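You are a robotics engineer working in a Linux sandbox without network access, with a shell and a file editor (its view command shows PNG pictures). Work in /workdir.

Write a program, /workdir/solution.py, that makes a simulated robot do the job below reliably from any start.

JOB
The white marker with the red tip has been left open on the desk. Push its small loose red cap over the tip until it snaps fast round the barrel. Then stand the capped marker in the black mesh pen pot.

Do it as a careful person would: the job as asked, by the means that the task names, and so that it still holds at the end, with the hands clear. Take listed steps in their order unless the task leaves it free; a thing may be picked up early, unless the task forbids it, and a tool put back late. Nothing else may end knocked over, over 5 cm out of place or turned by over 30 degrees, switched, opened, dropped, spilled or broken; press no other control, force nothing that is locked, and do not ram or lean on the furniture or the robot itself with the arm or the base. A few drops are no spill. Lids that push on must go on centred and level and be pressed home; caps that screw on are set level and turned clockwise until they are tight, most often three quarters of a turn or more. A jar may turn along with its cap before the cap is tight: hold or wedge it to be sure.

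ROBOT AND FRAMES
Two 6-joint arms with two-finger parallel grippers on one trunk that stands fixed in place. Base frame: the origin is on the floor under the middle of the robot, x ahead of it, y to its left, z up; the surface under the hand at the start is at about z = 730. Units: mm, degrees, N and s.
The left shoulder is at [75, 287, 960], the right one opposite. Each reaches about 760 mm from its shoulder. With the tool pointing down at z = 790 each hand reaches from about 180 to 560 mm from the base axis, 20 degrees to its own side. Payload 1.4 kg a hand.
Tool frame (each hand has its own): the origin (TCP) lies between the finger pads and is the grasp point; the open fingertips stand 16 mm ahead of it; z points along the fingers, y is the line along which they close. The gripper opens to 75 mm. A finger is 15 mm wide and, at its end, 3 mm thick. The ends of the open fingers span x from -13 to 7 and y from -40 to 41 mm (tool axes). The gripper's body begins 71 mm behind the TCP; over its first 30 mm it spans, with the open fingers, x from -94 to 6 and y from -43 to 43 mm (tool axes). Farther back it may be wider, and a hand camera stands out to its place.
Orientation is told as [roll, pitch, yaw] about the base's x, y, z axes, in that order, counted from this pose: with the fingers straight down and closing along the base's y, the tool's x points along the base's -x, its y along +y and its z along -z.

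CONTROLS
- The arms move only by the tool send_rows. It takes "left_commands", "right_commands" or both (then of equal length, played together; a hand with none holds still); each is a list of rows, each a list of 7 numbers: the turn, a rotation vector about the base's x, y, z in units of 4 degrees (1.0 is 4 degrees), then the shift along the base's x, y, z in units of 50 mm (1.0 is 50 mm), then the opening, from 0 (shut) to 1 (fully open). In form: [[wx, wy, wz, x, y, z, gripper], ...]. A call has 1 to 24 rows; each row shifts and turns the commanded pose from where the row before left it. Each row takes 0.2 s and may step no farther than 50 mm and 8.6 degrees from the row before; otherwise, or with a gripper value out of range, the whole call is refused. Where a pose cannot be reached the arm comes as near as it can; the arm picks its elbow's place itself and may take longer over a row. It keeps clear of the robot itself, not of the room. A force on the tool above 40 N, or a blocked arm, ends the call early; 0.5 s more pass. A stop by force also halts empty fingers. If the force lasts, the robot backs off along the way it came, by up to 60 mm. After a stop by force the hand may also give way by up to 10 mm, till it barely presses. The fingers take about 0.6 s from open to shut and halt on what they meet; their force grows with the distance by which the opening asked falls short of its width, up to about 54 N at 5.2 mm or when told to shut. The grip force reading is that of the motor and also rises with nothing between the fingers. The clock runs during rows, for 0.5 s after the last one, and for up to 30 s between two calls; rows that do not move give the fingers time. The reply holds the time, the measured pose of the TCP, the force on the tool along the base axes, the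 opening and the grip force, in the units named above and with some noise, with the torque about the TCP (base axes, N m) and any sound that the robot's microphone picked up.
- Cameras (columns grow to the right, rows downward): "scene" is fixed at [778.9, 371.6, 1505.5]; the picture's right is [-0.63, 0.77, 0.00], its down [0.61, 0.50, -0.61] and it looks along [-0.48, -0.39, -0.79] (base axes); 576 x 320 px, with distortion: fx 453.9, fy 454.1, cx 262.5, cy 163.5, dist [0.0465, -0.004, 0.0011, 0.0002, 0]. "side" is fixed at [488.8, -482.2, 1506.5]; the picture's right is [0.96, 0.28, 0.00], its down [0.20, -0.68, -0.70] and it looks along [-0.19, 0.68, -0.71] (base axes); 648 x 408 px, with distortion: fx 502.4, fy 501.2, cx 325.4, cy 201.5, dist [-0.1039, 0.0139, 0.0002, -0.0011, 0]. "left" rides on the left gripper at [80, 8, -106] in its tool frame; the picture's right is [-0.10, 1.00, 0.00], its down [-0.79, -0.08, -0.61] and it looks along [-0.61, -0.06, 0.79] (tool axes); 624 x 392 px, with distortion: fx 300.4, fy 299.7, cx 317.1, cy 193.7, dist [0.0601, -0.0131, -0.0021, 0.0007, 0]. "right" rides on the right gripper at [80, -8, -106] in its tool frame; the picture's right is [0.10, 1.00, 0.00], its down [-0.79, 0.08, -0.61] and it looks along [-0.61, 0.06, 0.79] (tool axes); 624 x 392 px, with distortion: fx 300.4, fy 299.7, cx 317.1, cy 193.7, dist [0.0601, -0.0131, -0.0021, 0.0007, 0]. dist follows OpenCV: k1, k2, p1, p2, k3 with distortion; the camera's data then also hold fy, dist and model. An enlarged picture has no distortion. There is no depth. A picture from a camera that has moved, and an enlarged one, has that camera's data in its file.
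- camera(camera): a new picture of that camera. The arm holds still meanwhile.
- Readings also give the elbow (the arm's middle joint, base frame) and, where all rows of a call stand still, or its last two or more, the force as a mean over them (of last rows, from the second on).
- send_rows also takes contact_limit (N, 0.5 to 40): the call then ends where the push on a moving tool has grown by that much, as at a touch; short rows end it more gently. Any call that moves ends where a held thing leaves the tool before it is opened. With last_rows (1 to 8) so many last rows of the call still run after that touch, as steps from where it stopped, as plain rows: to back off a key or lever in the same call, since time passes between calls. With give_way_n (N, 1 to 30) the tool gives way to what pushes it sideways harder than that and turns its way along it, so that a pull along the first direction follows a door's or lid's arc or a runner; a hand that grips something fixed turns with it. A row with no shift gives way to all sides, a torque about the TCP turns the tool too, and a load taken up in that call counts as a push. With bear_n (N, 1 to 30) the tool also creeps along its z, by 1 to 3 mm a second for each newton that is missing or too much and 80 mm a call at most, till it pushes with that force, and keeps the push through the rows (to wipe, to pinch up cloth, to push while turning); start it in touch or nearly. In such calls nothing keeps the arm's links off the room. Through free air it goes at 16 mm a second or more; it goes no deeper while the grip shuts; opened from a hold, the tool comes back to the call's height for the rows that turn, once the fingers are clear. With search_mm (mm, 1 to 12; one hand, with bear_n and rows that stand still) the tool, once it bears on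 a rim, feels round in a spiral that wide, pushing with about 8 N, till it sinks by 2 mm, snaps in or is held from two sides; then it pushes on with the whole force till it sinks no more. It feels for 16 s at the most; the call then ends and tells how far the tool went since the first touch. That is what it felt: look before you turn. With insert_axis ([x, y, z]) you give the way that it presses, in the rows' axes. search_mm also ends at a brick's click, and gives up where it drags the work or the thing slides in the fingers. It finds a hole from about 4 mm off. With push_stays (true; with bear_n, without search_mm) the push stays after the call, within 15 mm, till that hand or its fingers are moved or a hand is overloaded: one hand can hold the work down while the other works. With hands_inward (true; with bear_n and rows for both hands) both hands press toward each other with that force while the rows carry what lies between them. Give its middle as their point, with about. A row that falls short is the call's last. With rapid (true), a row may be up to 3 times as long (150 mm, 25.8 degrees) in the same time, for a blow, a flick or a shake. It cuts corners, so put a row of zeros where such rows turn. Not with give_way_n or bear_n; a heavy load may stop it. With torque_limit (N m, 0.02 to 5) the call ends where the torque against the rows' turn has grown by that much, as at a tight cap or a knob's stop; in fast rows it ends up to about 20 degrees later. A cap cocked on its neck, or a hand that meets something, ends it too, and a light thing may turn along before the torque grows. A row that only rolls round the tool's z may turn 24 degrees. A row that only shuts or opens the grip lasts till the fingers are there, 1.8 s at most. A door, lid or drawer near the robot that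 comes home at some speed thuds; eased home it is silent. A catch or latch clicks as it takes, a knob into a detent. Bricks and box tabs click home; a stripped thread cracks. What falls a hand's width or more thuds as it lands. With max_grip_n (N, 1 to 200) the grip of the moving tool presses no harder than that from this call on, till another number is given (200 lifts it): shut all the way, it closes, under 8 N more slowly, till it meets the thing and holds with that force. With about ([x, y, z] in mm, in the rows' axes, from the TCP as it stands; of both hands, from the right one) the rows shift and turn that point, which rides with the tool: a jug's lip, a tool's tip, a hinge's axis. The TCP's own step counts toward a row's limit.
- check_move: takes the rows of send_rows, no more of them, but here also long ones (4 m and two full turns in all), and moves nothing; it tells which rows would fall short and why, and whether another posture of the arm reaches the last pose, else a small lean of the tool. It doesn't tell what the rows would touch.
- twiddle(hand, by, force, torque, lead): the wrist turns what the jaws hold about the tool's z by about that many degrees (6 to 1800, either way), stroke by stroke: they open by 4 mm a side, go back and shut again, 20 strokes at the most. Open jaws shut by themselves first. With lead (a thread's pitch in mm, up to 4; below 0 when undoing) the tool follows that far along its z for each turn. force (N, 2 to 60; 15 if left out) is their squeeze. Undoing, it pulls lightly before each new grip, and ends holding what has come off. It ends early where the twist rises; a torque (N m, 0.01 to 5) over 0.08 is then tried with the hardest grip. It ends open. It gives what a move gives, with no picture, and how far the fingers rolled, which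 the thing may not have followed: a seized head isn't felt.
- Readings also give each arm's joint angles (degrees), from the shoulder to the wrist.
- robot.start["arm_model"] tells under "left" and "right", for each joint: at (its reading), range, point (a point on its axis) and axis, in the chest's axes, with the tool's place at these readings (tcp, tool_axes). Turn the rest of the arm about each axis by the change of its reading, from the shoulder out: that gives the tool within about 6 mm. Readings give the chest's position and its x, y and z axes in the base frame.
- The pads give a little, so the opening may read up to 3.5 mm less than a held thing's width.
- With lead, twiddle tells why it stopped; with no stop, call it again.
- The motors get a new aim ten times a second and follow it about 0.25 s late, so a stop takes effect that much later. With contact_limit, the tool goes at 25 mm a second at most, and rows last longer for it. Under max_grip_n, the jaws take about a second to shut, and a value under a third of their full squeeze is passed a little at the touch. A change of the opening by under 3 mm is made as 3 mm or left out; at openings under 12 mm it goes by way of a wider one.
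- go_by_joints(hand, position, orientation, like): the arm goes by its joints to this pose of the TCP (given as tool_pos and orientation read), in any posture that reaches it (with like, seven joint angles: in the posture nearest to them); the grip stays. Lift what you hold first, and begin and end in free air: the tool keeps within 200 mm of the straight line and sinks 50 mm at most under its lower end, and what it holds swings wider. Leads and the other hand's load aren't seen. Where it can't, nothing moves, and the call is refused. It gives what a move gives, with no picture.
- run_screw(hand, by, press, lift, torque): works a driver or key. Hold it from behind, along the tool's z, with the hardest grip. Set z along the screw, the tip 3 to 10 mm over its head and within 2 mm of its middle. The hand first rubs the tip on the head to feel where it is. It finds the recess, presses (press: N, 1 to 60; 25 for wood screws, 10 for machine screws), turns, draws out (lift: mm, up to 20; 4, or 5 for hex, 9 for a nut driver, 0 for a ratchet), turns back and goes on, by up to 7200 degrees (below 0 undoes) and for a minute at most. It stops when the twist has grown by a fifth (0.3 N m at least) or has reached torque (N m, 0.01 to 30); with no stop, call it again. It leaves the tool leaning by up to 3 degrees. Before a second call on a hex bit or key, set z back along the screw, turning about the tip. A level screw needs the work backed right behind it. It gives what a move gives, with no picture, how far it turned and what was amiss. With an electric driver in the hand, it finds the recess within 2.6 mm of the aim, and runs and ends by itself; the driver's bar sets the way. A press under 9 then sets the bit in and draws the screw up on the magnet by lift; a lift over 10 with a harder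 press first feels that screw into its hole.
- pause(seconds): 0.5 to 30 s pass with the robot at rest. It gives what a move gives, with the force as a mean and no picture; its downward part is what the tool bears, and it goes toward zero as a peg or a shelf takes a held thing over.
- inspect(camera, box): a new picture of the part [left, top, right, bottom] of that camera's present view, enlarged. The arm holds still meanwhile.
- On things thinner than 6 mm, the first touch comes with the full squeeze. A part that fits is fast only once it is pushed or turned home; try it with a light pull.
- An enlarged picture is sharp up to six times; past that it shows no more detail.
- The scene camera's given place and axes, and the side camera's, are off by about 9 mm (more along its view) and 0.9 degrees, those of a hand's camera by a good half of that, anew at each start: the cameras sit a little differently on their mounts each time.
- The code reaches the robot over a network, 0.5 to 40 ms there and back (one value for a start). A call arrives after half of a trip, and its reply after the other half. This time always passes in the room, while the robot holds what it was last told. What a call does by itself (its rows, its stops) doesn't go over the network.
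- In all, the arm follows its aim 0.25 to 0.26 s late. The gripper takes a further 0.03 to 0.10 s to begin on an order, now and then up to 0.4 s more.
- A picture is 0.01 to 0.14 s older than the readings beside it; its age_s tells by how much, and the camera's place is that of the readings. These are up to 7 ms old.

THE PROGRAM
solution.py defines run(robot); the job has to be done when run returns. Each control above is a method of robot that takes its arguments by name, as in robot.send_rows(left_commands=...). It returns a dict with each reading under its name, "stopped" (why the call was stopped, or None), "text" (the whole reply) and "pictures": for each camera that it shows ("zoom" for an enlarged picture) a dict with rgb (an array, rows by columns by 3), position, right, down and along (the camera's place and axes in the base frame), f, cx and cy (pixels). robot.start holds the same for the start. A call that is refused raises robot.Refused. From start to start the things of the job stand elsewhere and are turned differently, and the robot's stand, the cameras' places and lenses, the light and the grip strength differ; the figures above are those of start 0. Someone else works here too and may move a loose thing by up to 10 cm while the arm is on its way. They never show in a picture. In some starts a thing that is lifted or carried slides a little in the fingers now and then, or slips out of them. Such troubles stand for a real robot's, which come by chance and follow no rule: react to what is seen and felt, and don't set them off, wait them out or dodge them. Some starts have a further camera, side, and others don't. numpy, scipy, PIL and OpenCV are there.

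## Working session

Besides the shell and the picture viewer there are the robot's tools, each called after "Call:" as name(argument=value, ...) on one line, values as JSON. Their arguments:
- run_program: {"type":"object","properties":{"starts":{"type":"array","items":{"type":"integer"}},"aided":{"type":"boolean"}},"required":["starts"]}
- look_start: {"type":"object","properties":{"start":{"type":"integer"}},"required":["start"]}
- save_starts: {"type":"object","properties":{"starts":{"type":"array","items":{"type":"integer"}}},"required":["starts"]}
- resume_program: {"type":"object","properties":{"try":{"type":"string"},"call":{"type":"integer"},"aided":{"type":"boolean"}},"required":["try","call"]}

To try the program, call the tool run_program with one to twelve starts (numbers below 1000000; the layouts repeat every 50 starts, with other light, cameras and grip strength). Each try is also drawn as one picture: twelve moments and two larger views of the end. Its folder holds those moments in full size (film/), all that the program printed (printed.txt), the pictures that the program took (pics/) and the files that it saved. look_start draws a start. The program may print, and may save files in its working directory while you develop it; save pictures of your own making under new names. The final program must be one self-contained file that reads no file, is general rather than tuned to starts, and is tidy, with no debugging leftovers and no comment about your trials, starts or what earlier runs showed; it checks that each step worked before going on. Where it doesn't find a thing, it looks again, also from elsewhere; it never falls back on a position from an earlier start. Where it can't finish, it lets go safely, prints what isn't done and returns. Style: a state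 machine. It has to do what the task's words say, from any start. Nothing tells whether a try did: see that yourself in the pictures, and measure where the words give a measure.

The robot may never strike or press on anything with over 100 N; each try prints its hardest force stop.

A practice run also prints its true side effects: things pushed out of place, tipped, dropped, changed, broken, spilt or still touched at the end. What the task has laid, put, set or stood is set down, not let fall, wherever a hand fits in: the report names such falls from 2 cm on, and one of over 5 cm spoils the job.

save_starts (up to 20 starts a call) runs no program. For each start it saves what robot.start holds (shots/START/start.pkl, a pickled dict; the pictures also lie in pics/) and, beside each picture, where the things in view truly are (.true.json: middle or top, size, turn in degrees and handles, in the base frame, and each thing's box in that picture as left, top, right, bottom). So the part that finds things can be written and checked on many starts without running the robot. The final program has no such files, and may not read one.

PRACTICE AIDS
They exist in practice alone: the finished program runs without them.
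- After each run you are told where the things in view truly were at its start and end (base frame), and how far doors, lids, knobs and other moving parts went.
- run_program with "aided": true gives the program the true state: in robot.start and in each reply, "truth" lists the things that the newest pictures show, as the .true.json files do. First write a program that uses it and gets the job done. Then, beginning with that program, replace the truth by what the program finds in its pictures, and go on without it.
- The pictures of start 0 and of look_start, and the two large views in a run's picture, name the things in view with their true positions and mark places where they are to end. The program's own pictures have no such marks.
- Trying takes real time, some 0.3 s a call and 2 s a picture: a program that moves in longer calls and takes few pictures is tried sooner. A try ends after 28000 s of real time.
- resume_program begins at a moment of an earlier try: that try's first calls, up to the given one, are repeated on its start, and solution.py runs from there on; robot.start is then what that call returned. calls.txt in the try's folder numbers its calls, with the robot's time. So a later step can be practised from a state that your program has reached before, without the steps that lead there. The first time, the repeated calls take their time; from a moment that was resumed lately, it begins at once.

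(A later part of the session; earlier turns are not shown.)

```bash
cd /workdir && cat src/a_geo.py src/c_arm.py
```

```text
"""Cap the open marker and stand it in the mesh pen pot.

The right hand takes the cap and the left hand the marker.  Both hand cameras
guide the cap onto the tip.  The left hand then lays the capped marker down,
takes it again by the cap and, watched by the right hand's camera, stands it in
the pot.  The arms' readings are only roughly true, so every fine move is made
from a fresh picture, relative to the fingers or to the other part.

Units are mm, degrees and N.  A pose is a 4 x 4 matrix in the base frame.
"""
import contextlib
import copy
import itertools
import math
from dataclasses import dataclass

import cv2
import numpy as np
from scipy.ndimage import map_coordinates
from scipy.spatial.transform import Rotation
import pickle, time  #dbg

X_AXIS, Y_AXIS, UP = np.eye(3)
DESK = 730.0                      # height of the desk top
CLEAR = DESK + 116.0              # hands and loads cross the desk above this
WORK_AREA = ((150.0, 900.0), (-500.0, 560.0))


# ---------------------------------------------------------------- geometry

def unit(v):
    return np.asarray(v, float) / np.linalg.norm(v)


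def turn(vector):
    """The rotation matrix of a rotation vector in degrees."""
    return cv2.Rodrigues(np.radians(np.asarray(vector, float)))[0]


def turn_of(matrix):
    return Rotation.from_matrix(matrix).as_rotvec(degrees=True)


def angle_about(axis, a, b):
    """The turn about the axis that brings a over b."""
    return math.degrees(math.atan2(np.linalg.det([axis, a, b]), a @ b - (a @ axis) * (b @ axis)))


def angle_between(a, b):
    return math.degrees(math.acos(np.clip(unit(a) @ unit(b), -1, 1)))


def across(v, axis):
    """The part of v that is square to the axis."""
    return v - axis * (v @ axis)


def heading(azimuth, elevation=0.0):
    a, e = math.radians(azimuth), math.radians(elevation)
    return np.array([math.cos(a) * math.cos(e), math.sin(a) * math.cos(e), math.sin(e)])


def frame(z, y):
    """Axes with the given z, and with y as near as possible to the given one."""
    z = unit(z)
    y = unit(across(np.asarray(y, float), z))
    return np.column_stack([np.cross(y, z), y, z])


def pose(position, axes):
    result = np.eye(4)
    result[:3, :3], result[:3, 3] = axes, position
    return result


def place(by, points):
    return np.asarray(points, float) @ by[:3, :3].T + by[:3, 3]


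def inverse(t):
    return pose(-t[:3, :3].T @ t[:3, 3], t[:3, :3].T)


def shifted(t, shift):
    return pose(t[:3, 3] + shift, t[:3, :3])


def swing(pivot, rotation, shift=0.0):
    """The motion that turns about a pivot and then shifts."""
    return pose(pivot - rotation @ pivot + shift, rotation)


def between(a, b, share):
    """The pose a share of the way from a to b."""
    return swing(a[:3, 3], turn(turn_of(b[:3, :3] @ a[:3, :3].T) * share), (b - a)[:3, 3] * share) @ a


def distance(a, b):
    return float(np.linalg.norm(a[:3, 3] - b[:3, 3]))


def twist(a, b):
    return float(np.linalg.norm(turn_of(a[:3, :3] @ b[:3, :3].T)))


def paced(way, pace):
    """Poses along a way (a function of the share gone), at most pace mm apart, easing in and out."""
    marks = [way(share) for share in np.linspace(0, 1, 9)]
    effort = 8 * max(max(distance(a, b) / pace, twist(a, b) / 7.0) for a, b in zip(marks, marks[1:]))
    count = math.ceil(1.5 * max(effort, 0.1))
    return [way(t * t * (3 - 2 * t)) for t in np.arange(1, count + 1) / count]


def straight(a, b, pace):
    return paced(lambda share: between(a, b, share), pace)


# ------------------------------------------------------------------ shapes

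RED, WHITE, BLACK = "red", "white", "black"


def rings(*profile):
    """Points on a solid of revolution about z, from (z, radius) pairs."""
    a = np.linspace(0, 2 * np.pi, 48, endpoint=False)
    return np.vstack([np.column_stack([r * np.cos(a), r * np.sin(a), z + 0 * a]) for z, r in profile])


@dataclass(frozen=True, eq=False)
class Shape:
    """A thing as convex parts (points, colour), and the middle of its striking colour."""
    name: str
    parts: tuple
    middle: tuple

    def points(self, colour=None):
        return np.vstack([p for p, c in self.parts if colour in (None, c)])


# The marker's origin is its shoulder and the cap's is its mouth, with z towards
# the tip and the closed end, so the two frames coincide when the cap is home.
RADIUS, BARREL_LENGTH, TIP_LENGTH, CAP_LENGTH = 9.05, 94.3, 32.7, 40.0
BARREL = (rings((0, RADIUS), (-BARREL_LENGTH, RADIUS)), WHITE)
NECK = (rings((0, 6.15), (14, 6.15), (22.8, 2.9)), RED)
NIB = (rings((22.8, 2.1), (28, 2.1), (TIP_LENGTH, 0.9)), RED)
SLEEVE = (rings((0, 9.1), (CAP_LENGTH - 0.3, 9.1), (CAP_LENGTH, 8.8)), RED)
CLIP = (np.array(list(itertools.product((8, 12.1), (-2, 2), (9, 37.8)))), RED)
MARKER = Shape("marker", (NECK, NIB, BARREL), (0, 0, 12))
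CAP = Shape("cap", (SLEEVE, CLIP), (0, 0, 20))
CAPPED = Shape("capped marker", (SLEEVE, CLIP, BARREL), (0, 0, 20))

# The pot's origin is the middle of its foot; of its mesh wall only the two solid bands have an outline.
POT_RADIUS, POT_HEIGHT, POT_FLOOR = 40.5, 97.0, 4.0
FOOT = (rings((1, POT_RADIUS), (9, POT_RADIUS)), BLACK)
RIM = (rings((POT_HEIGHT - 4.5, POT_RADIUS), (POT_HEIGHT, POT_RADIUS)), BLACK)
POT = Shape("pen pot", (FOOT, RIM), (0, 0, POT_HEIGHT / 2))

# A finger's outline as its hand's camera sees it: tool x, distance out from the pad, tool z.
FINGER = np.array([[7.5, 24.1, -54.2], [6.3, 7.65, -11.7], [5.7, 3.1, 16.6],
                   [4.8, 0.5, 16.6], [-7.7, 0.1, 14.1], [-41.3, 1.55, -26.4]])

PAD = np.array([-1.0, 0.0, 7.0])  # where the pads meet a round thing, in the tool frame

# Balls (tool x, y, z, radius) that cover a hand behind its fingertips, camera included.
HAND_BALLS = np.array([[-8, 0, -18, 20], [-22, 0, -48, 34], [-18, 26, -85, 27], [-18, -26, -85, 27],
                       [-70, 26, -85, 27], [-70, -26, -85, 27], [-44, 0, -125, 38], [-44, 0, -175, 48],
                       [20, 0, -130, 14], [50, 0, -125, 14], [88, 0, -116, 26]], float)
LINK_RADIUS = 45.0

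# The beam that carries the arms, and how far from it the robot keeps the centre of each of those balls.
BEAM_FRONT, BEAM_TOP = 160.0, 877.0
BEAM_BERTHS = np.array([41, 48, 47, 47, 38, 38, 33, 19, 18, 18, 18], float)


def finger_outline(gap, side):
    return np.column_stack([FINGER[:, 0], side * (gap / 2 + FINGER[:, 1]), FINGER[:, 2]])


@dataclass
class Body:
    """A shape at a pose, with how far (mm, degrees) that pose may be off."""
    shape: Shape
    pose: np.ndarray
    slack: tuple = (15.0, 4.0)
    fit: float = 0.0              # share of its coloured outline that lay on edges
    barrel_fit: float = 0.0       # the same for the white barrel

    @property
    def merit(self):
        return self.fit + 0.35 * self.barrel_fit

    @property
    def axis(self):
        return self.pose[:3, 2]

    @property
    def middle(self):
        return place(self.pose, self.shape.middle)

    @property
    def centre(self):
        along = self.shape.points()[:, 2]
        return self.at((along.min() + along.max()) / 2)

    @property
    def standing(self):
        return abs(self.axis[2]) > 0.7

    def at(self, z):
        return place(self.pose, (0, 0, z))

    def moved(self, motion, slack=None):
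        return Body(self.shape, motion @ self.pose, slack or self.slack)

    def shifted(self, shift, slack=None):
        return self.moved(pose(shift, np.eye(3)), slack)

    def rolled(self, angle):
        return self.moved(swing(self.middle, turn(self.axis * angle)))


# -------------------------------------------------------------------- arms

class Setback(Exception):
    """A step did not work; the job goes on from what is then seen and held."""


class Blocked(Setback):
    """A hand did not get to where it was sent."""


class Missing(Setback):
    """A thing cannot be found or reached."""


class Arm:
    """One arm: its kinematics, its latest readings and what it holds."""
    JOINTS = [0, 1, 3, 4, 5, 6]   # the readings have an idle third entry
    STIFFNESS = np.array([78.0, 78.0, 75.0, 9.5, 10.5, 10.0])  # N m per radian

    def __init__(self, name, start):
        self.name = name
        model = start["arm_model"][name]
        chest = pose(start["chest position"], np.transpose(start["chest axes"]))
        self.rest = np.array(model["at"], float)[self.JOINTS]
        self.limits = np.array(model["range"], float)[self.JOINTS]
        self.limits[2, 0] = 34.0  # a straighter elbow is hard to steer
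        self.points = place(chest, np.array(model["point"])[self.JOINTS])
        self.axes = np.array([unit(chest[:3, :3] @ model["axis"][j]) for j in self.JOINTS])
        self.rest_pose = chest @ pose(model["tcp"], Rotation.from_matrix(np.transpose(model["tool_axes"])).as_matrix())
        roll_point, roll_axis = self.points[5], self.axes[5]
        self.wrist = roll_point + roll_axis * ((self.points[4] - roll_point) @ roll_axis)
        self.outward = unit(self.points[4] - self.wrist)
        self.side = math.copysign(1, self.points[0][1])
        self.read(start)
        self.opening = min(1.0, self.gap / 75)
        self.nominal_camera = inverse(self.pose) @ camera_pose(start["pictures"][name])
        self.camera = self.nominal_camera
        self.calibrated = False
        self.load = None          # the held body, in the tool frame
        self.taken = None         # the same, as it was first taken
        self.source = None        # the tool's pose at that time
        self.missed = []          # tool poses that it fell short of

    def read(self, reply):
        upright = Rotation.from_euler("xyz", reply[self.name + "_orientation"], degrees=True).as_matrix()
        self.pose = pose(reply[self.name + "_tool_pos"], upright @ np.diag([-1.0, 1.0, -1.0]))
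        self.joints = np.array(reply[self.name + "_joint angles"], float)[self.JOINTS]
        self.gap = reply[self.name + "_finger_gap"]
        self.force = np.array(reply.get(self.name + "_mean force", reply[self.name + "_wrist_force"]), float)

    def held(self, slack=(2.0, 1.5)):
        """The held body in the base frame."""
        return self.load.moved(self.pose, slack)

    def has_slid(self):
        """Whether the held body has moved far in the fingers since it was taken."""
        pad_now, pad_then = (place(inverse(body.pose), PAD) for body in (self.load, self.taken))
        return angle_between(self.load.axis, self.taken.axis) > 15 or abs(pad_now[2] - pad_then[2]) > 7 \
            or np.hypot(*pad_now[:2]) > 8

    def motion(self, joints):
        """How the link behind the first so many joints has moved from the rest posture."""
        motion = np.eye(4)
        for point, axis, angle, rest in zip(self.points, self.axes, joints, self.rest):
            motion = motion @ swing(point, turn(axis * (angle - rest)))
        return motion

    def forward(self, joints):
        return self.motion(joints) @ self.rest_pose

    def solve(self, goal, straightest=0.0):
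        """The joint angles for a tool pose, limits aside; a pose too far off is come as near as the elbow may."""
        base, shoulder, elbow, bend = self.points[:4]
        pitch_axis, yaw_axis, roll_axis = self.axes[1], self.axes[4], self.axes[5]
        motion = goal @ inverse(self.rest_pose)
        first = angle_about(self.axes[0], self.wrist - base, place(motion, self.wrist) - base)
        motion = swing(base, turn(-first * self.axes[0])) @ motion
        pointing = motion[:3, :3] @ roll_axis
        pitch = angle_about(pitch_axis, roll_axis, pointing)
        pitched = turn(pitch * pitch_axis)
        yaw = angle_about(yaw_axis, roll_axis, pitched.T @ pointing)
        rolled = (pitched @ turn(yaw * yaw_axis)).T @ motion[:3, :3]
        roll = angle_about(roll_axis, yaw_axis, rolled @ yaw_axis)
        span = place(motion, self.wrist) - pitched @ (self.wrist - bend) - shoulder
        upper, lower = elbow - shoulder, bend - elbow
        cosine = (span @ span - upper @ upper - lower @ lower) / (2 * np.linalg.norm(upper) * np.linalg.norm(lower))
        bent = angle_about(pitch_axis, upper, lower)
        third = math.copysign(math.degrees(math.acos(np.clip(cosine, -1, 1))), bent) - bent
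        third = max(third, straightest - self.rest[2])
        second = angle_about(pitch_axis, upper + turn(third * pitch_axis) @ lower, span)
        joints = self.rest + [first, second, third, pitch - second - third, yaw, roll]
        middle = self.limits.mean(1)
        return (joints - middle + 180) % 360 - 180 + middle

    def ease(self, goal):
        """Degrees left to the nearest joint limit; negative out of reach."""
        joints = self.solve(goal)
        return float(min((joints - self.limits[:, 0]).min(), (self.limits[:, 1] - joints).min()))

    def posture(self, tool):
        """The joint angles that come nearest to a tool pose and keep off the limits."""
        low, high = (self.limits + (4, -4)).T
        return np.clip(self.solve(tool, low[2]), low, high)

    def within_limits(self, tool):
        """The tool turned, and if need be drawn in, as far as it takes to keep the joints off their limits."""
        for _ in range(3):
            tool = pose(tool[:3, 3], self.forward(self.posture(tool))[:3, :3])
        return self.forward(self.posture(tool))

    def pressing(self, tool, point, force):
        """The command under which the soft joints keep the tool where it is, with a force at a point."""
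        joints = self.solve(tool)
        torques = []
        for k in range(6):
            link = self.motion(joints[:k])
            torques.append(link[:3, :3] @ self.axes[k] @ np.cross(point - place(link, self.points[k]), force) / 1000)
        return self.forward(joints + np.degrees(torques / self.STIFFNESS))

    def bearing(self, point):
        """The azimuth of a point from the arm's base."""
        return angle_about(UP, X_AXIS, point - self.points[0])

    def reaching(self, point, tilt=0.0):
        """The tool at a point with a plain wrist, its fingers leaning outwards by tilt."""
        bearing = self.bearing(point)
        return pose(point, frame(heading(bearing, tilt - 90), heading(bearing + 90)))

    def lifted(self, tool):
        """The tool, straight up as far as it takes to be above the things on the desk."""
        return self.within_limits(shifted(tool, UP * max(0.0, CLEAR - self.lowest(tool))))

    def route(self, goal):
        """Poses that lead, the joints' way, over the things on the desk to a place above the goal."""
        first, last = (self.posture(self.lifted(tool)) for tool in (self.pose, goal))

        def way(share):
            joints = first + (last - first) * share
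            for _ in range(2):
                tool = self.forward(joints)
                reach = np.linalg.norm((tool[:3, 3] - self.points[0])[:2])
                joints[1] -= math.degrees(max(0.0, CLEAR - self.lowest(tool)) / reach)
            return self.forward(joints)

        return paced(way, 28.0)

    def balls(self, tool):
        """Balls (x, y, z, radius) that cover the hand, the wrist and the forearm at a tool pose."""
        joints, (elbow, bend) = self.solve(tool), self.points[2:4]
        forearm = place(self.motion(joints[:3]), np.linspace(elbow, bend, 6))
        motor = place(self.motion(joints[:4]), [self.wrist + self.outward * d for d in (35, 70)])
        centres = np.vstack([place(tool, HAND_BALLS[:, :3]), forearm, motor])
        return np.column_stack([centres, np.append(HAND_BALLS[:, 3], [LINK_RADIUS] * 8)])

    def lowest(self, tool):
        """The height of the lowest point of the hand and its load at a tool pose."""
        heights = [DESK + room_to_desk(tool), place(tool, (0, 0, 17))[2]]
        if self.load:
            heights.append(place(tool @ self.load.pose, self.load.shape.points())[:, 2].min())
        return min(heights)


def room_between(a, b):
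    """The free distance between the balls of two arms, fingertips aside."""
    free = np.linalg.norm(a[:, None, :3] - b[:, :3], axis=2) - a[:, 3:] - b[:, 3]
    free[0, 0] = np.inf
    return float(free.min())


def room_to_pot(tool, pot):
    """The free distance between a hand and the pot."""
    if pot is None:
        return 100.0
    balls = place(tool, HAND_BALLS[:, :3])
    beside = np.linalg.norm(balls[:, :2] - pot[:2], axis=1) - POT_RADIUS
    above = balls[:, 2] - DESK - POT_HEIGHT
    return float((np.hypot(beside.clip(0), above.clip(0)) - HAND_BALLS[:, 3]).min())


def room_to_desk(tool):
    """The free height under a hand, fingertips aside."""
    return float((place(tool, HAND_BALLS[:, :3])[:, 2] - HAND_BALLS[:, 3]).min() - DESK)


def room_to_beam(tool):
    """The free distance between a hand and the beam that carries the arms."""
    x, _, z = place(tool, HAND_BALLS[:, :3]).T
    return float((np.hypot((x - BEAM_FRONT).clip(0), (z - BEAM_TOP).clip(0)) - BEAM_BERTHS).min())


class Rig:
    """Moves and pictures of the robot."""

    def __init__(self, robot):
        self.robot = robot
        self.left, self.right = Arm("left", robot.start), Arm("right", robot.start)
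        self.arms = {"left": self.left, "right": self.right}
        self.lenses = robot.start["pictures"]
        self.fixed = [name for name in self.lenses if name not in self.arms]
        self.sounds = ""
        self.reply = robot.start  #dbg

    def other(self, arm):
        return self.right if arm is self.left else self.left

    def take_in(self, reply):
        self.sounds += str(reply.get("heard", ""))
        lost = []
        for arm in self.arms.values():
            arm.read(reply)
            if arm.load and arm.gap < 12:
                lost.append(arm.load.shape.name)
                arm.load = None
        if reply["stopped"]: note("STOP", reply["stopped"])  #dbg
        extra = [t for t in reply["text"].split("\n") if not t.startswith(("left", "right", "chest", "t:", "stopped"))]  #dbg
        extra += [t for t in reply["text"].split("\n") if "out of reach" in t]  #dbg
        self.reply = reply  #dbg
        if extra: note("TEXT", extra)  #dbg
        if lost:
            raise Setback(f"the {lost[0]} slipped out of the fingers")
        if reply["stopped"]:
            raise Blocked(reply["stopped"])

    def play(self, paths):
        """Step each arm's command through its list of poses, the first being where it starts from."""
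        rows = {arm.name + "_commands": [[*(turn_of(b[:3, :3] @ a[:3, :3].T) / 4).tolist(),
                                          *((b - a)[:3, 3] / 50).tolist(), arm.opening]
                                         for a, b in zip(poses, poses[1:])] for arm, poses in paths.items()}
        for first in range(0, max(map(len, rows.values())), 24):
            self.take_in(self.robot.send_rows(**{key: part[first:first + 24] for key, part in rows.items()}))

    def follow(self, arm, poses):
        lead_in = straight(arm.pose, poses[0], 30.0)[:-1]
        self.play({arm: [arm.pose, *lead_in, *poses]})
        if distance(arm.pose, poses[-1]) > 22: note("SHORT", round(distance(arm.pose, poses[-1])), (arm.pose - poses[-1])[:3, 3].round(), arm.joints)  #dbg
        if distance(arm.pose, poses[-1]) > 40:
            arm.missed.append(poses[-1])
            raise Blocked(f"the {arm.name} arm fell short of its aim")

    def move(self, arm, goal, pace=18.0, within=None, corrections=4):
        """Go straight to a pose; with within, go on correcting until the reading is that near."""
        self.follow(arm, straight(arm.pose, goal, pace))
        misses = [round(distance(arm.pose, goal), 1)]  #dbg
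        for gain in (1.0, 0.7, 0.6, 0.6)[:corrections if within else 0]:
            before, miss = arm.pose, distance(arm.pose, goal)
            if miss < within and twist(arm.pose, goal) < max(within, 0.8):
                break
            self.follow(arm, straight(arm.pose, between(arm.pose, goal, gain), pace))
            misses.append(round(distance(arm.pose, goal), 1))  #dbg
            if misses[-1] > 8: note("MISSES", misses, arm.joints, arm.force)  #dbg
            if miss > 10 and distance(arm.pose, before) < 0.25 * gain * miss:
                raise Blocked(f"something holds the {arm.name} hand up")

    def rise(self, arm):
        """Lift the hand straight up until all of it is above the things on the desk."""
        if arm.lowest(arm.pose) < CLEAR - 6:
            self.move(arm, arm.lifted(arm.pose), within=7.0)

    def make_way(self, arm, poses):
        """Move a hand aside until it is clear of the other hand's poses."""
        swept = np.vstack([self.other(arm).balls(p) for p in poses])
        if room_between(arm.balls(arm.pose), swept) > 25:
            return
        aside = arm.lifted(arm.pose)
        while room_between(arm.balls(aside), swept) < 45:
            aside = shifted(aside, Y_AXIS * arm.side * 15)
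        if arm.ease(aside) < 5:
            aside = arm.reaching(np.array([380.0, 300.0 * arm.side, 900.0]))
        self.rise(arm)
        self.follow(arm, arm.route(aside))

    def travel(self, arm, goal, then=(), within=None):
        """Go to a pose over the things on the desk, with the other hand clear of it and of later poses."""
        route = arm.route(goal)
        self.make_way(self.other(arm), [*route, goal, *then])
        self.rise(arm)
        self.follow(arm, arm.route(goal))
        if within or distance(route[-1], goal) > 1:
            self.move(arm, goal, within=within)

    def grip(self, arm, gap):
        arm.opening = gap / 75
        self.play({arm: [arm.pose, arm.pose]})

    def view(self, name, picture):
        arm = self.arms.get(name)
        if arm is None:
            return View(picture, camera_pose(picture))
        view = View(picture, arm.pose @ arm.camera)
        view.mask_fingers(arm.pose, arm.gap)
        return view

    def look(self, name):
        return self.view(name, self.robot.camera(camera=name)["pictures"][name])

    def look_closely(self, name, points, margin):
        """An enlarged view of some points with a margin (mm) round them; None when they are out of sight."""
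        lens, arm = self.lenses[name], self.arms.get(name)
        local = place(inverse(arm.pose @ arm.camera if arm else camera_pose(lens)), np.atleast_2d(points))
        if local[:, 2].min() < 30:
            return None
        size = np.array(lens["rgb"].shape[1::-1], float)
        pixels = local[:, :2] / local[:, 2:] * lens["f"] + (lens["cx"], lens["cy"])
        margin *= lens["f"] / local[:, 2].mean()
        low, high = np.maximum(pixels.min(0) - margin, 0), np.minimum(pixels.max(0) + margin, size)
        if (high - low).min() < 8:
            return None
        half = size / 2 * np.clip(((high - low) / size).max(), 1 / 6, 1)
        centre = np.clip((low + high) / 2, half, size - half)
        box = np.rint([*(centre - half), *(centre + half)]).astype(int).tolist()
        return self.view(name, self.robot.inspect(camera=name, box=box)["pictures"]["zoom"])

    def calibrate(self, arm, picture):
        """Find where the hand's camera truly sits, from a picture of its open fingers."""
        camera, fit = camera_in_hand(View(picture, arm.nominal_camera), arm.gap)
        note("calib", arm.name, (camera[:3, 3] - arm.nominal_camera[:3, 3]).round(1), round(fit, 2))  #dbg
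        if fit > 0.6:
            arm.camera, arm.calibrated = camera, True
```

```bash
cd /workdir && cat src/d_plan.py src/e_scout.py
```

```text
# ---------------------------------------------------------------- planning

DIP = 6.5                         # how far the fingertips reach below a lying thing's axis
OPENING = 40.0                    # gap of the fingers round a thing they do not hold
MOST_LEAN = 38.0                  # of the fingers, with their tips at the desk
RUN_UP = 110.0                    # how far from the marker's shoulder the cap starts


@dataclass(frozen=True, eq=False)
class Grip:
    """A way to take a thing that rests on the desk."""
    station: float                # where the pads meet it, along its axis
    side: np.ndarray              # level direction from the thing to the hand's camera
    lean: float                   # how far the fingers point away from that side
    appeal: float = 1.0           # how well it suits the next step

    def tool(self, body):
        sin, cos = math.sin(math.radians(self.lean)), math.cos(math.radians(self.lean))
        if body.standing:
            up = body.axis * np.sign(body.axis[2])
            side, depth = unit(across(self.side, up)), 0.0
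        else:
            up, side = unit(across(UP, body.axis)), body.axis * np.sign(body.axis @ self.side)
            depth = (((FINGER[:, 0] - PAD[0]) * sin + FINGER[:, 2] * cos).max() - DIP) / cos
        axes = frame(-up * cos - side * sin, np.cross(side, up))
        return pose(body.at(self.station) - axes @ (PAD[0], 0, depth), axes)

    def hover(self, body, height):
        """The tool above its grip, drawn back as far as the camera needs to see the thing well."""
        tool = shifted(self.tool(body), UP * height)
        off_centre = place(inverse(tool), body.middle)[0] - 10
        return shifted(tool, unit(across(self.side, UP)) * max(0.0, off_centre) * height / 120)


def comfort(arm, tool, pot):
    """Room of a tool pose to the joints' limits, the pot and the beam: 1 is ample, below 0 too little."""
    ease = arm.ease(tool)
    if ease < 5:
        return (ease - 5) / 15 - 3 * (ease < 0)
    misses = sum(distance(tool, other) < 70 and twist(tool, other) < 8 for other in arm.missed)
    return min(1.0, (ease - 5) / 15, (room_to_pot(tool, pot) - 10) / 30, room_to_beam(tool) / 25) - misses


def working_grips(body):
    """The grips from which the job can go on, the preferred ones first."""
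    if body.shape is MARKER:
        leans = {0: 1.0, -10: 1.0, 10: 0.9, -20: 0.9, -30: 0.8, 15: 0.5}
        return [Grip(-15.5, body.axis, lean, appeal) for lean, appeal in leans.items()]
    if body.shape is CAPPED:
        leans = {-20: 1.0, -30: 0.9, -10: 0.6, 0: 0.3}
        return [Grip(25, -body.axis, lean, appeal) for lean, appeal in leans.items()]
    if not body.standing:
        return [Grip(26, -body.axis, lean) for lean in (-35, -30)]
    if body.axis[2] < 0:
        return []
    clip = angle_about(UP, X_AXIS, body.pose[:3, 0])
    return [Grip(30, heading(clip + half + off), lean)
            for off in (0, -15, 15, -30, 30, -90, 90) for lean in (20, 30, 10) for half in (0, 180)]


def handling_grips(body, leans=(0, 15, -15, 30, -30)):
    """Grips that are good enough to move a thing elsewhere."""
    if body.standing:
        return [Grip(20 + 10 * body.axis[2], heading(a), 25) for a in range(0, 360, 20)]
    station = {MARKER: -35, CAP: 20, CAPPED: -27}[body.shape]
    return [Grip(station, body.axis * end, lean) for lean in leans for end in (1, -1)]


def best_grip(arm, body, grips, pot):
    """The most comfortable of some grips, as (comfort, grip)."""
    def rate(grip):
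        return grip.appeal * min(comfort(arm, grip.tool(body), pot), comfort(arm, grip.hover(body, 120), pot))
    return max(((rate(grip), grip) for grip in grips), key=lambda entry: entry[0], default=(-1.0, None))


def meeting(left, right, home, pot, shunned):
    """Tool poses of both hands with the cap home on the marker, where the cameras look from two sides."""
    def ways(arm, spot, push, axis):
        for roll in range(0, 360, 15):
            tool = pose(spot, turn(axis * roll) @ frame(axis, UP)) @ inverse(arm.load.pose)
            rating = comfort(arm, tool, pot)
            if rating > 0 and arm is right:
                rating = min(rating, comfort(arm, shifted(tool, axis * RUN_UP), pot))
            if rating > 0 and arm.lowest(tool) > DESK + 80:
                pressed = arm.pressing(tool, spot, axis * push)
                rating = min(rating, (arm.ease(pressed) - 3) / 10)
                eye = unit(across(place(tool, arm.camera[:3, 3]) - spot, axis))
                if rating > 0:
                    yield rating, tool, eye, arm.balls(tool), arm.balls(pressed)

    best = (0.0, None, None)
    for offset in ((50, -15, 125), (50, -15, 150), (0, -40, 150), (60, -70, 170)):
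        spot = np.append(home[:2], DESK) + offset
        for azimuth, elevation in itertools.product(range(165, 300, 15), (30, 15, 45)):
            axis = heading(azimuth, elevation)
            lefts = list(ways(left, spot, 15.0, axis))
            appeal = 0.4 ** sum(angle_between(axis, other) < 25 for other in shunned)
            for a, b in itertools.product(lefts, ways(right, spot, -15.0, axis) if lefts else ()):
                rating = appeal * min(a[0], b[0]) * (1 - (a[2] @ b[2]) ** 2)
                if rating > best[0]:
                    rating *= min(1.0, (room_between(a[3], b[3]) - 10) / 20, (room_between(a[4], b[4]) + 20) / 25)
                    best = max(best, (rating, a[1], b[1]), key=lambda entry: entry[0])
        if best[0] > 0.75:
            break
    note("meeting", round(best[0], 2), spot.round(), None if best[1] is None else ((best[1] @ left.load.pose)[:3, 2].round(2), left.solve(best[1]).round(), right.solve(best[2]).round(), round(room_between(left.balls(best[1]), right.balls(best[2])))))  #dbg
    return best[1:]


def standing_off(tool, axis):
    """The right tool's pose for a first look at the tip; aside, too, if the cap points out of the camera's view."""
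    aside = across(-tool[:3, 2], axis)
    return shifted(tool, axis * 75 + aside * 200 * max(0.0, np.linalg.norm(aside) - 0.5))


def holding(load, centre, axis, closing):
    """The tool pose that gives a load's centre and axis, with the fingers closing along a direction."""
    axes = frame(axis, closing) @ frame(load.axis, Y_AXIS).T
    return pose(centre - axes @ load.centre, axes)


def clear_of_desk(load, tool):
    """A tool pose for setting down, leaning no farther than the desk leaves room for the hand."""
    excess = angle_between(tool[:3, 2], -UP) - MOST_LEAN
    if excess <= 0:
        return tool
    eased = swing(tool[:3, 3], turn(unit(np.cross(tool[:3, 2], -UP)) * excess)) @ tool
    before, after = (place(t @ load.pose, load.shape.points())[:, 2].min() for t in (tool, eased))
    return shifted(eased, UP * (before - after))


def laying(arm, taker, home, height, pot):
    """The tool pose that lays a load where a thing first was, so that it is then easy to take in a working grip.

    What is round may roll, so it goes as far in from the desk's near edge as that thing reached.
    """
    def option(inward, away, azimuth):
        spot = home.centre + across(home.axis, UP) * math.copysign(inward, home.axis[0])
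        spot = np.append(spot[:2] + unit(spot[:2] - pot[:2]) * away, height)
        tool = holding(arm.load, spot, heading(azimuth), heading(azimuth - math.copysign(90, arm.load.axis[0])))
        laid = arm.load.moved(tool)
        beside_pot = np.linalg.norm(place(laid.pose, laid.shape.points())[:, :2] - pot[:2], axis=1).min()
        rating = min(comfort(arm, clear_of_desk(arm.load, tool), pot), comfort(arm, shifted(tool, UP * 110), pot),
                     (beside_pot - POT_RADIUS - 20) / 20)
        if rating > 0:
            rating = min(rating, max(0.0, best_grip(taker, laid, working_grips(laid), pot)[0]))
        return rating * (1 + (spot[0] - home.centre[0]) / 150 - away / 600 - laid.axis[0] / 20), tool

    options = itertools.product((0, 30, 55), (0, 30), range(0, 360, 5))
    return max((option(*triple) for triple in options), key=lambda entry: entry[0])[1]


def standing_in(arm, pot):
    """The tool pose that stands the held marker on the pot's floor."""
    def option(slant, swerve):
        azimuth = arm.bearing(pot) + swerve
        axis = heading(azimuth, 90 - slant)
        centre = pot + UP * (POT_FLOOR + 35) + axis * ((BARREL_LENGTH + CAP_LENGTH) / 2 - 35)
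        tool = holding(arm.load, centre, axis, heading(azimuth + 90))
        rating = min(comfort(arm, shifted(tool, UP * lift), None) for lift in (0, POT_HEIGHT + 30))
        return min(rating, room_to_desk(tool) / 40) - abs(slant) / 40 - abs(arm.solve(tool)[4] - 90) / 100, tool

    options = itertools.product((0, 5, -5, 10, -10), (0, 10, -10, 20, -20, 30, -30, 45, -45))
    rating, tool = max((option(*pair) for pair in options), key=lambda entry: entry[0])
    if rating < -0.4:
        raise Missing("the pot is out of reach")
    return tool


def viewpoint(arm, pot, reach, height, swerve, pan, pitch):
    """The tool pose whose camera is at a reach and height from the pot and looks past it by pan and pitch."""
    azimuth = arm.bearing(pot) + swerve
    eye = pot + UP * height - heading(azimuth) * reach
    along = heading(azimuth + pan, pitch - math.degrees(math.atan2(height - POT_HEIGHT / 2, reach)))
    return pose(eye, frame(along, UP)) @ inverse(arm.camera)


def peeking(arm, pot, upright, shunned):
    """A tool pose, turned little from the upright one, whose camera sees the pot beside the held marker."""
    def option(reach, height, pan):
        tool = viewpoint(arm, pot, reach, height, -pan, pan, 14)
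        rating = min(comfort(arm, tool, None), (arm.lowest(tool) - CLEAR + 15) / 10)
        tried = sum(distance(tool, other) < 50 for other in shunned)
        return rating - twist(tool, upright) / 100 - reach / 1000 - pan / 200 - 0.3 * tried, tool

    options = itertools.product((170, 210, 250, 290, 340), (260, 290, 320), (22, -22))
    return max((option(*triple) for triple in options), key=lambda entry: entry[0])[1]


def watching(arm, pot, clear_of, shunned):
    """A tool pose, clear of some balls, whose camera sees the pot between the fingers."""
    def option(reach, height, swerve):
        tool = viewpoint(arm, pot, reach, height, swerve, 0, 8)
        rating = min(comfort(arm, tool, None), (arm.lowest(tool) - CLEAR) / 10,
                     (room_between(arm.balls(tool), clear_of) - 25) / 25)
        tried = sum(distance(tool, other) < 80 for other in shunned)
        return rating - reach / 1000 - abs(height / reach - 0.9) - abs(swerve - 15) / 300 - 0.5 * tried, tool

    options = itertools.product((280, 340, 400, 470, 550), (280, 330, 380, 430), (15, 0, 30, -15))
    return max((option(*triple) for triple in options), key=lambda entry: entry[0])[1]
# ----------------------------------------------------------------- finding

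class Scout:
    """Finds and measures things through the cameras."""
    LOOKOUTS = ((290, 130, 1000), (400, 250, 980), (240, 330, 1020))

    def __init__(self, rig):
        self.rig = rig

    def search(self, shape, views):
        """A shape resting on the desk, from plain views and close looks at the likeliest spots; or None."""
        if shape is POT:
            return self.search_pot(views)
        leads = [(guesses(view, shape, spot, 8)[0][0], name, spot)
                 for name, view in views.items() for spot in red_spots(view)]
        for match, name, spot in sorted(leads, key=lambda lead: -lead[0])[:8]:
            view = self.rig.look_closely(name, spot, 45 if shape is CAP else 90) if match > 0.35 else None
            body = view and recognise(view, shape, spot)
            show("search", view, [body])  #dbg
            if body:
                return body
        return None

    def search_pot(self, views, near=None):
        """The pot, anywhere or near a place; or None."""
        leads = [(match, name, spot) for name, view in views.items()
                 for error in ((0, -18, 18, -36, 36) if name in self.rig.arms else (0,))
                 for match, spot in pot_spots(view, DESK + error)
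                 if near is None or np.linalg.norm(spot - near) < 160]
        for match, name, spot in sorted(leads, key=lambda lead: -lead[0])[:4]:
            pot = Body(POT, pose(spot, np.eye(3)), (25.0, 3.0))
            view = self.rig.look_closely(name, place(pot.pose, POT.points()), 30)
            if view:
                pot = settle_pot(view, pot)
                show("pot", view, [pot])  #dbg
                note("pot", name, round(match, 2), spot.round(), round(pot.fit, 2), pot.at(0).round(), pot.axis.round(2))  #dbg
                if pot.fit > 0.55 and abs(pot.at(0)[2] - DESK) < 55 and angle_between(pot.axis, UP) < 12:
                    return pot
        return None

    def sight_pot(self, name, near):
        return self.search_pot({name: self.rig.look(name)}, near)

    def sight_over_pot(self, pot, marker):
        """How far to the side of its reckoned place the right camera shows the end of the hanging marker.

        The camera must not have moved since it saw the pot.  Gives no offset if the barrel does not stand out.
        """
        view = self.rig.look_closely("right", np.vstack([place(pot.pose, POT.points()), marker.at(0)]), 20)
        seen = pot.shifted(0.0, (4.0, 1.5))
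        if view:
            track([view], [seen], (8, 6, 4, 3, 2, 2))
        note("still", round(seen.fit, 2), round(pot.fit, 2), (seen.middle - pot.middle).round(1))  #dbg
        if seen.fit < 0.7 * pot.fit or np.linalg.norm(seen.middle - pot.middle) > 8:
            raise Setback("the pot has moved")
        ray, end = unit(marker.centre - view.eye), marker.at(-BARREL_LENGTH)
        side = unit(np.cross(UP, ray))
        matches = {(shift, tilt): barrel_match(view, marker.moved(swing(end, turn(ray * tilt), side * shift)))
                   for shift in range(-36, 37) for tilt in np.arange(-9, 10, 1.5)}
        (shift, tilt), match = max(matches.items(), key=lambda entry: entry[1] - abs(entry[0][0]) / 250)
        show("over", view, [seen, marker.moved(swing(end, turn(ray * tilt), side * shift))])  #dbg
        note("over", round(match, 2), shift, tilt, (side * shift).round(1))  #dbg
        return side * shift * (match > 0.55)

    def find(self, shape):
        """Search through all cameras as they stand, then with the empty hands at other places."""
        rig = self.rig
        for lookout in (None, *self.LOOKOUTS):
            for arm in rig.arms.values():
                if lookout and not arm.load:
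                    rig.travel(arm, arm.reaching(np.array(lookout) * (1, arm.side, 1)))
            body = self.search(shape, {name: rig.look(name) for name in rig.lenses})
            if body:
                return body
        raise Missing(f"the {shape.name} is nowhere to be seen")

    def sight(self, arm, body, reach):
        """Where a thing is, from a close view of where it is thought to be; None if it is not there."""
        points = np.vstack([place(body.pose, body.shape.points(RED)), body.at(0 if body.shape is CAP else -20)])
        view = self.rig.look_closely(arm.name, points, reach + 10)
        if view is None:
            return None
        candidates = [body.shifted(0.0, (reach / 2, 3.0))]
        for room in (reach / 4, reach / 2, reach):
            slid = candidates[0].shifted(0.0)
            slide(view, slid, room)
            if all(distance(slid.pose, other.pose) > 1 for other in candidates):
                candidates.append(slid)
        seen = max((settle_on(view, guess) for guess in candidates), key=lambda guess: guess.merit)
        show("sight", view, [seen])  #dbg
        note("sight", body.shape.name, round(seen.fit, 2), round(seen.barrel_fit, 2), "moved", (seen.middle - body.middle).round(1), round(angle_between(seen.axis, body.axis), 1), "in tool", place(inverse(arm.pose), seen.pose[:3, 3]).round(1), (arm.pose[:3, :3].T @ seen.axis).round(2))  #dbg
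        return seen if seen.fit > 0.6 and angle_between(seen.axis, body.axis) < 15 else None

    def check_load(self, arm):
        """Measure anew how a held thing sits in the fingers."""
        held = arm.held()
        view = self.rig.look_closely(arm.name, place(held.pose, held.shape.points(RED)), 25)
        seen = settle_held(view, held, arm.pose)
        show("held", view, [seen])  #dbg
        note("held", held.shape.name, round(seen.fit, 2), round(seen.barrel_fit, 2), "moved", ((seen.middle - held.middle) @ arm.pose[:3, :3]).round(1), round(angle_between(seen.axis, held.axis), 1), "in tool", place(inverse(arm.pose), seen.pose[:3, 3]).round(1), (arm.pose[:3, :3].T @ seen.axis).round(2))  #dbg
        if seen.fit > 0.6:
            arm.load = seen.moved(inverse(arm.pose))

    def sight_joint(self, marker):
        """The held marker and cap, as the right arm reckons, from the cameras of both hands; or None."""
        rig, left, right = self.rig, self.rig.left, self.rig.right
        own, cap = left.held((3.0, 2.0)), right.held()
        near = rig.look_closely("right", np.vstack([marker.at(-25), cap.at(CAP_LENGTH)]), 20)
        far = rig.look_closely("left", np.vstack([own.at(-15), own.at(55)]), 20)
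        if near is None or far is None:
            return None
        track([far], [own])
        left.load = own.moved(inverse(left.pose))
        track([near], [marker, cap])
        note("  single", place(inverse(marker.pose), cap.at(0)).round(1), round(angle_between(marker.axis, cap.axis), 1), round(marker.fit, 2), round(cap.fit, 2), "own", round(own.fit, 2), left.load.at(0).round(1))  #dbg
        tries = []
        for error in (0, -6, 6, -12, 12, -18, 18, -24, 24):
            pair = [marker.shifted(unit(marker.middle - near.eye) * error), cap.shifted(0.0)]
            views = [near, far.seen_from(pair[0].pose @ inverse(own.pose) @ far.camera)]
            views[1].mask_fingers(right.pose, right.gap)
            track(views, pair)
            pair[1] = with_best_clip(views[1], pair[1])
            track(views, pair, (6, 4, 3, 2, 2))
            tries.append((min(body.fit for body in pair), pair))
            if tries[-1][0] >= max(t[0] for t in tries): best_views = views  #dbg
            if tries[-1][0] > 0.8:
                break
        fit, pair = max(tries, key=lambda entry: entry[0])
        for view in best_views: show("joint", view, pair)  #dbg
        note("joint", place(inverse(pair[0].pose), pair[1].at(0)).round(1), round(angle_between(pair[0].axis, pair[1].axis), 1), [round(t[0], 2) for t in tries])  #dbg
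        return pair if fit > 0.5 else None

    def stands_in_pot(self, name, near):
        """Whether a camera shows the pot with the cap above its rim, upright or leaning."""
        pot = self.sight_pot(name, near)
        if pot is None:
            return False
        upright = shifted(pot.pose, pot.axis * (POT_FLOOR + BARREL_LENGTH))
        view = self.rig.look_closely(name, place(upright, CAP.middle), 70)
        if view is None:
            return False
        leanings = [np.zeros(3), *(heading(a) * lean for a in range(0, 360, 45) for lean in (14, 28))]
        caps = [Body(CAP, swing(pot.at(35), turn(lean)) @ upright, (10.0, 6.0)) for lean in leanings]
        matches = [slide(view, cap, 25) for cap in caps]
        cap = max((settle_on(view, caps[k]) for k in np.argsort(matches)[-4:]), key=lambda cap: cap.fit)
        offset = place(inverse(pot.pose), cap.middle)
        show("inpot", view, [cap])  #dbg
        note("in pot", name, round(cap.fit, 2), offset.round(), round(angle_between(cap.axis, UP)))  #dbg
        return cap.fit > 0.8 and np.hypot(*offset[:2]) < 55 and 100 < offset[2] < 130
```

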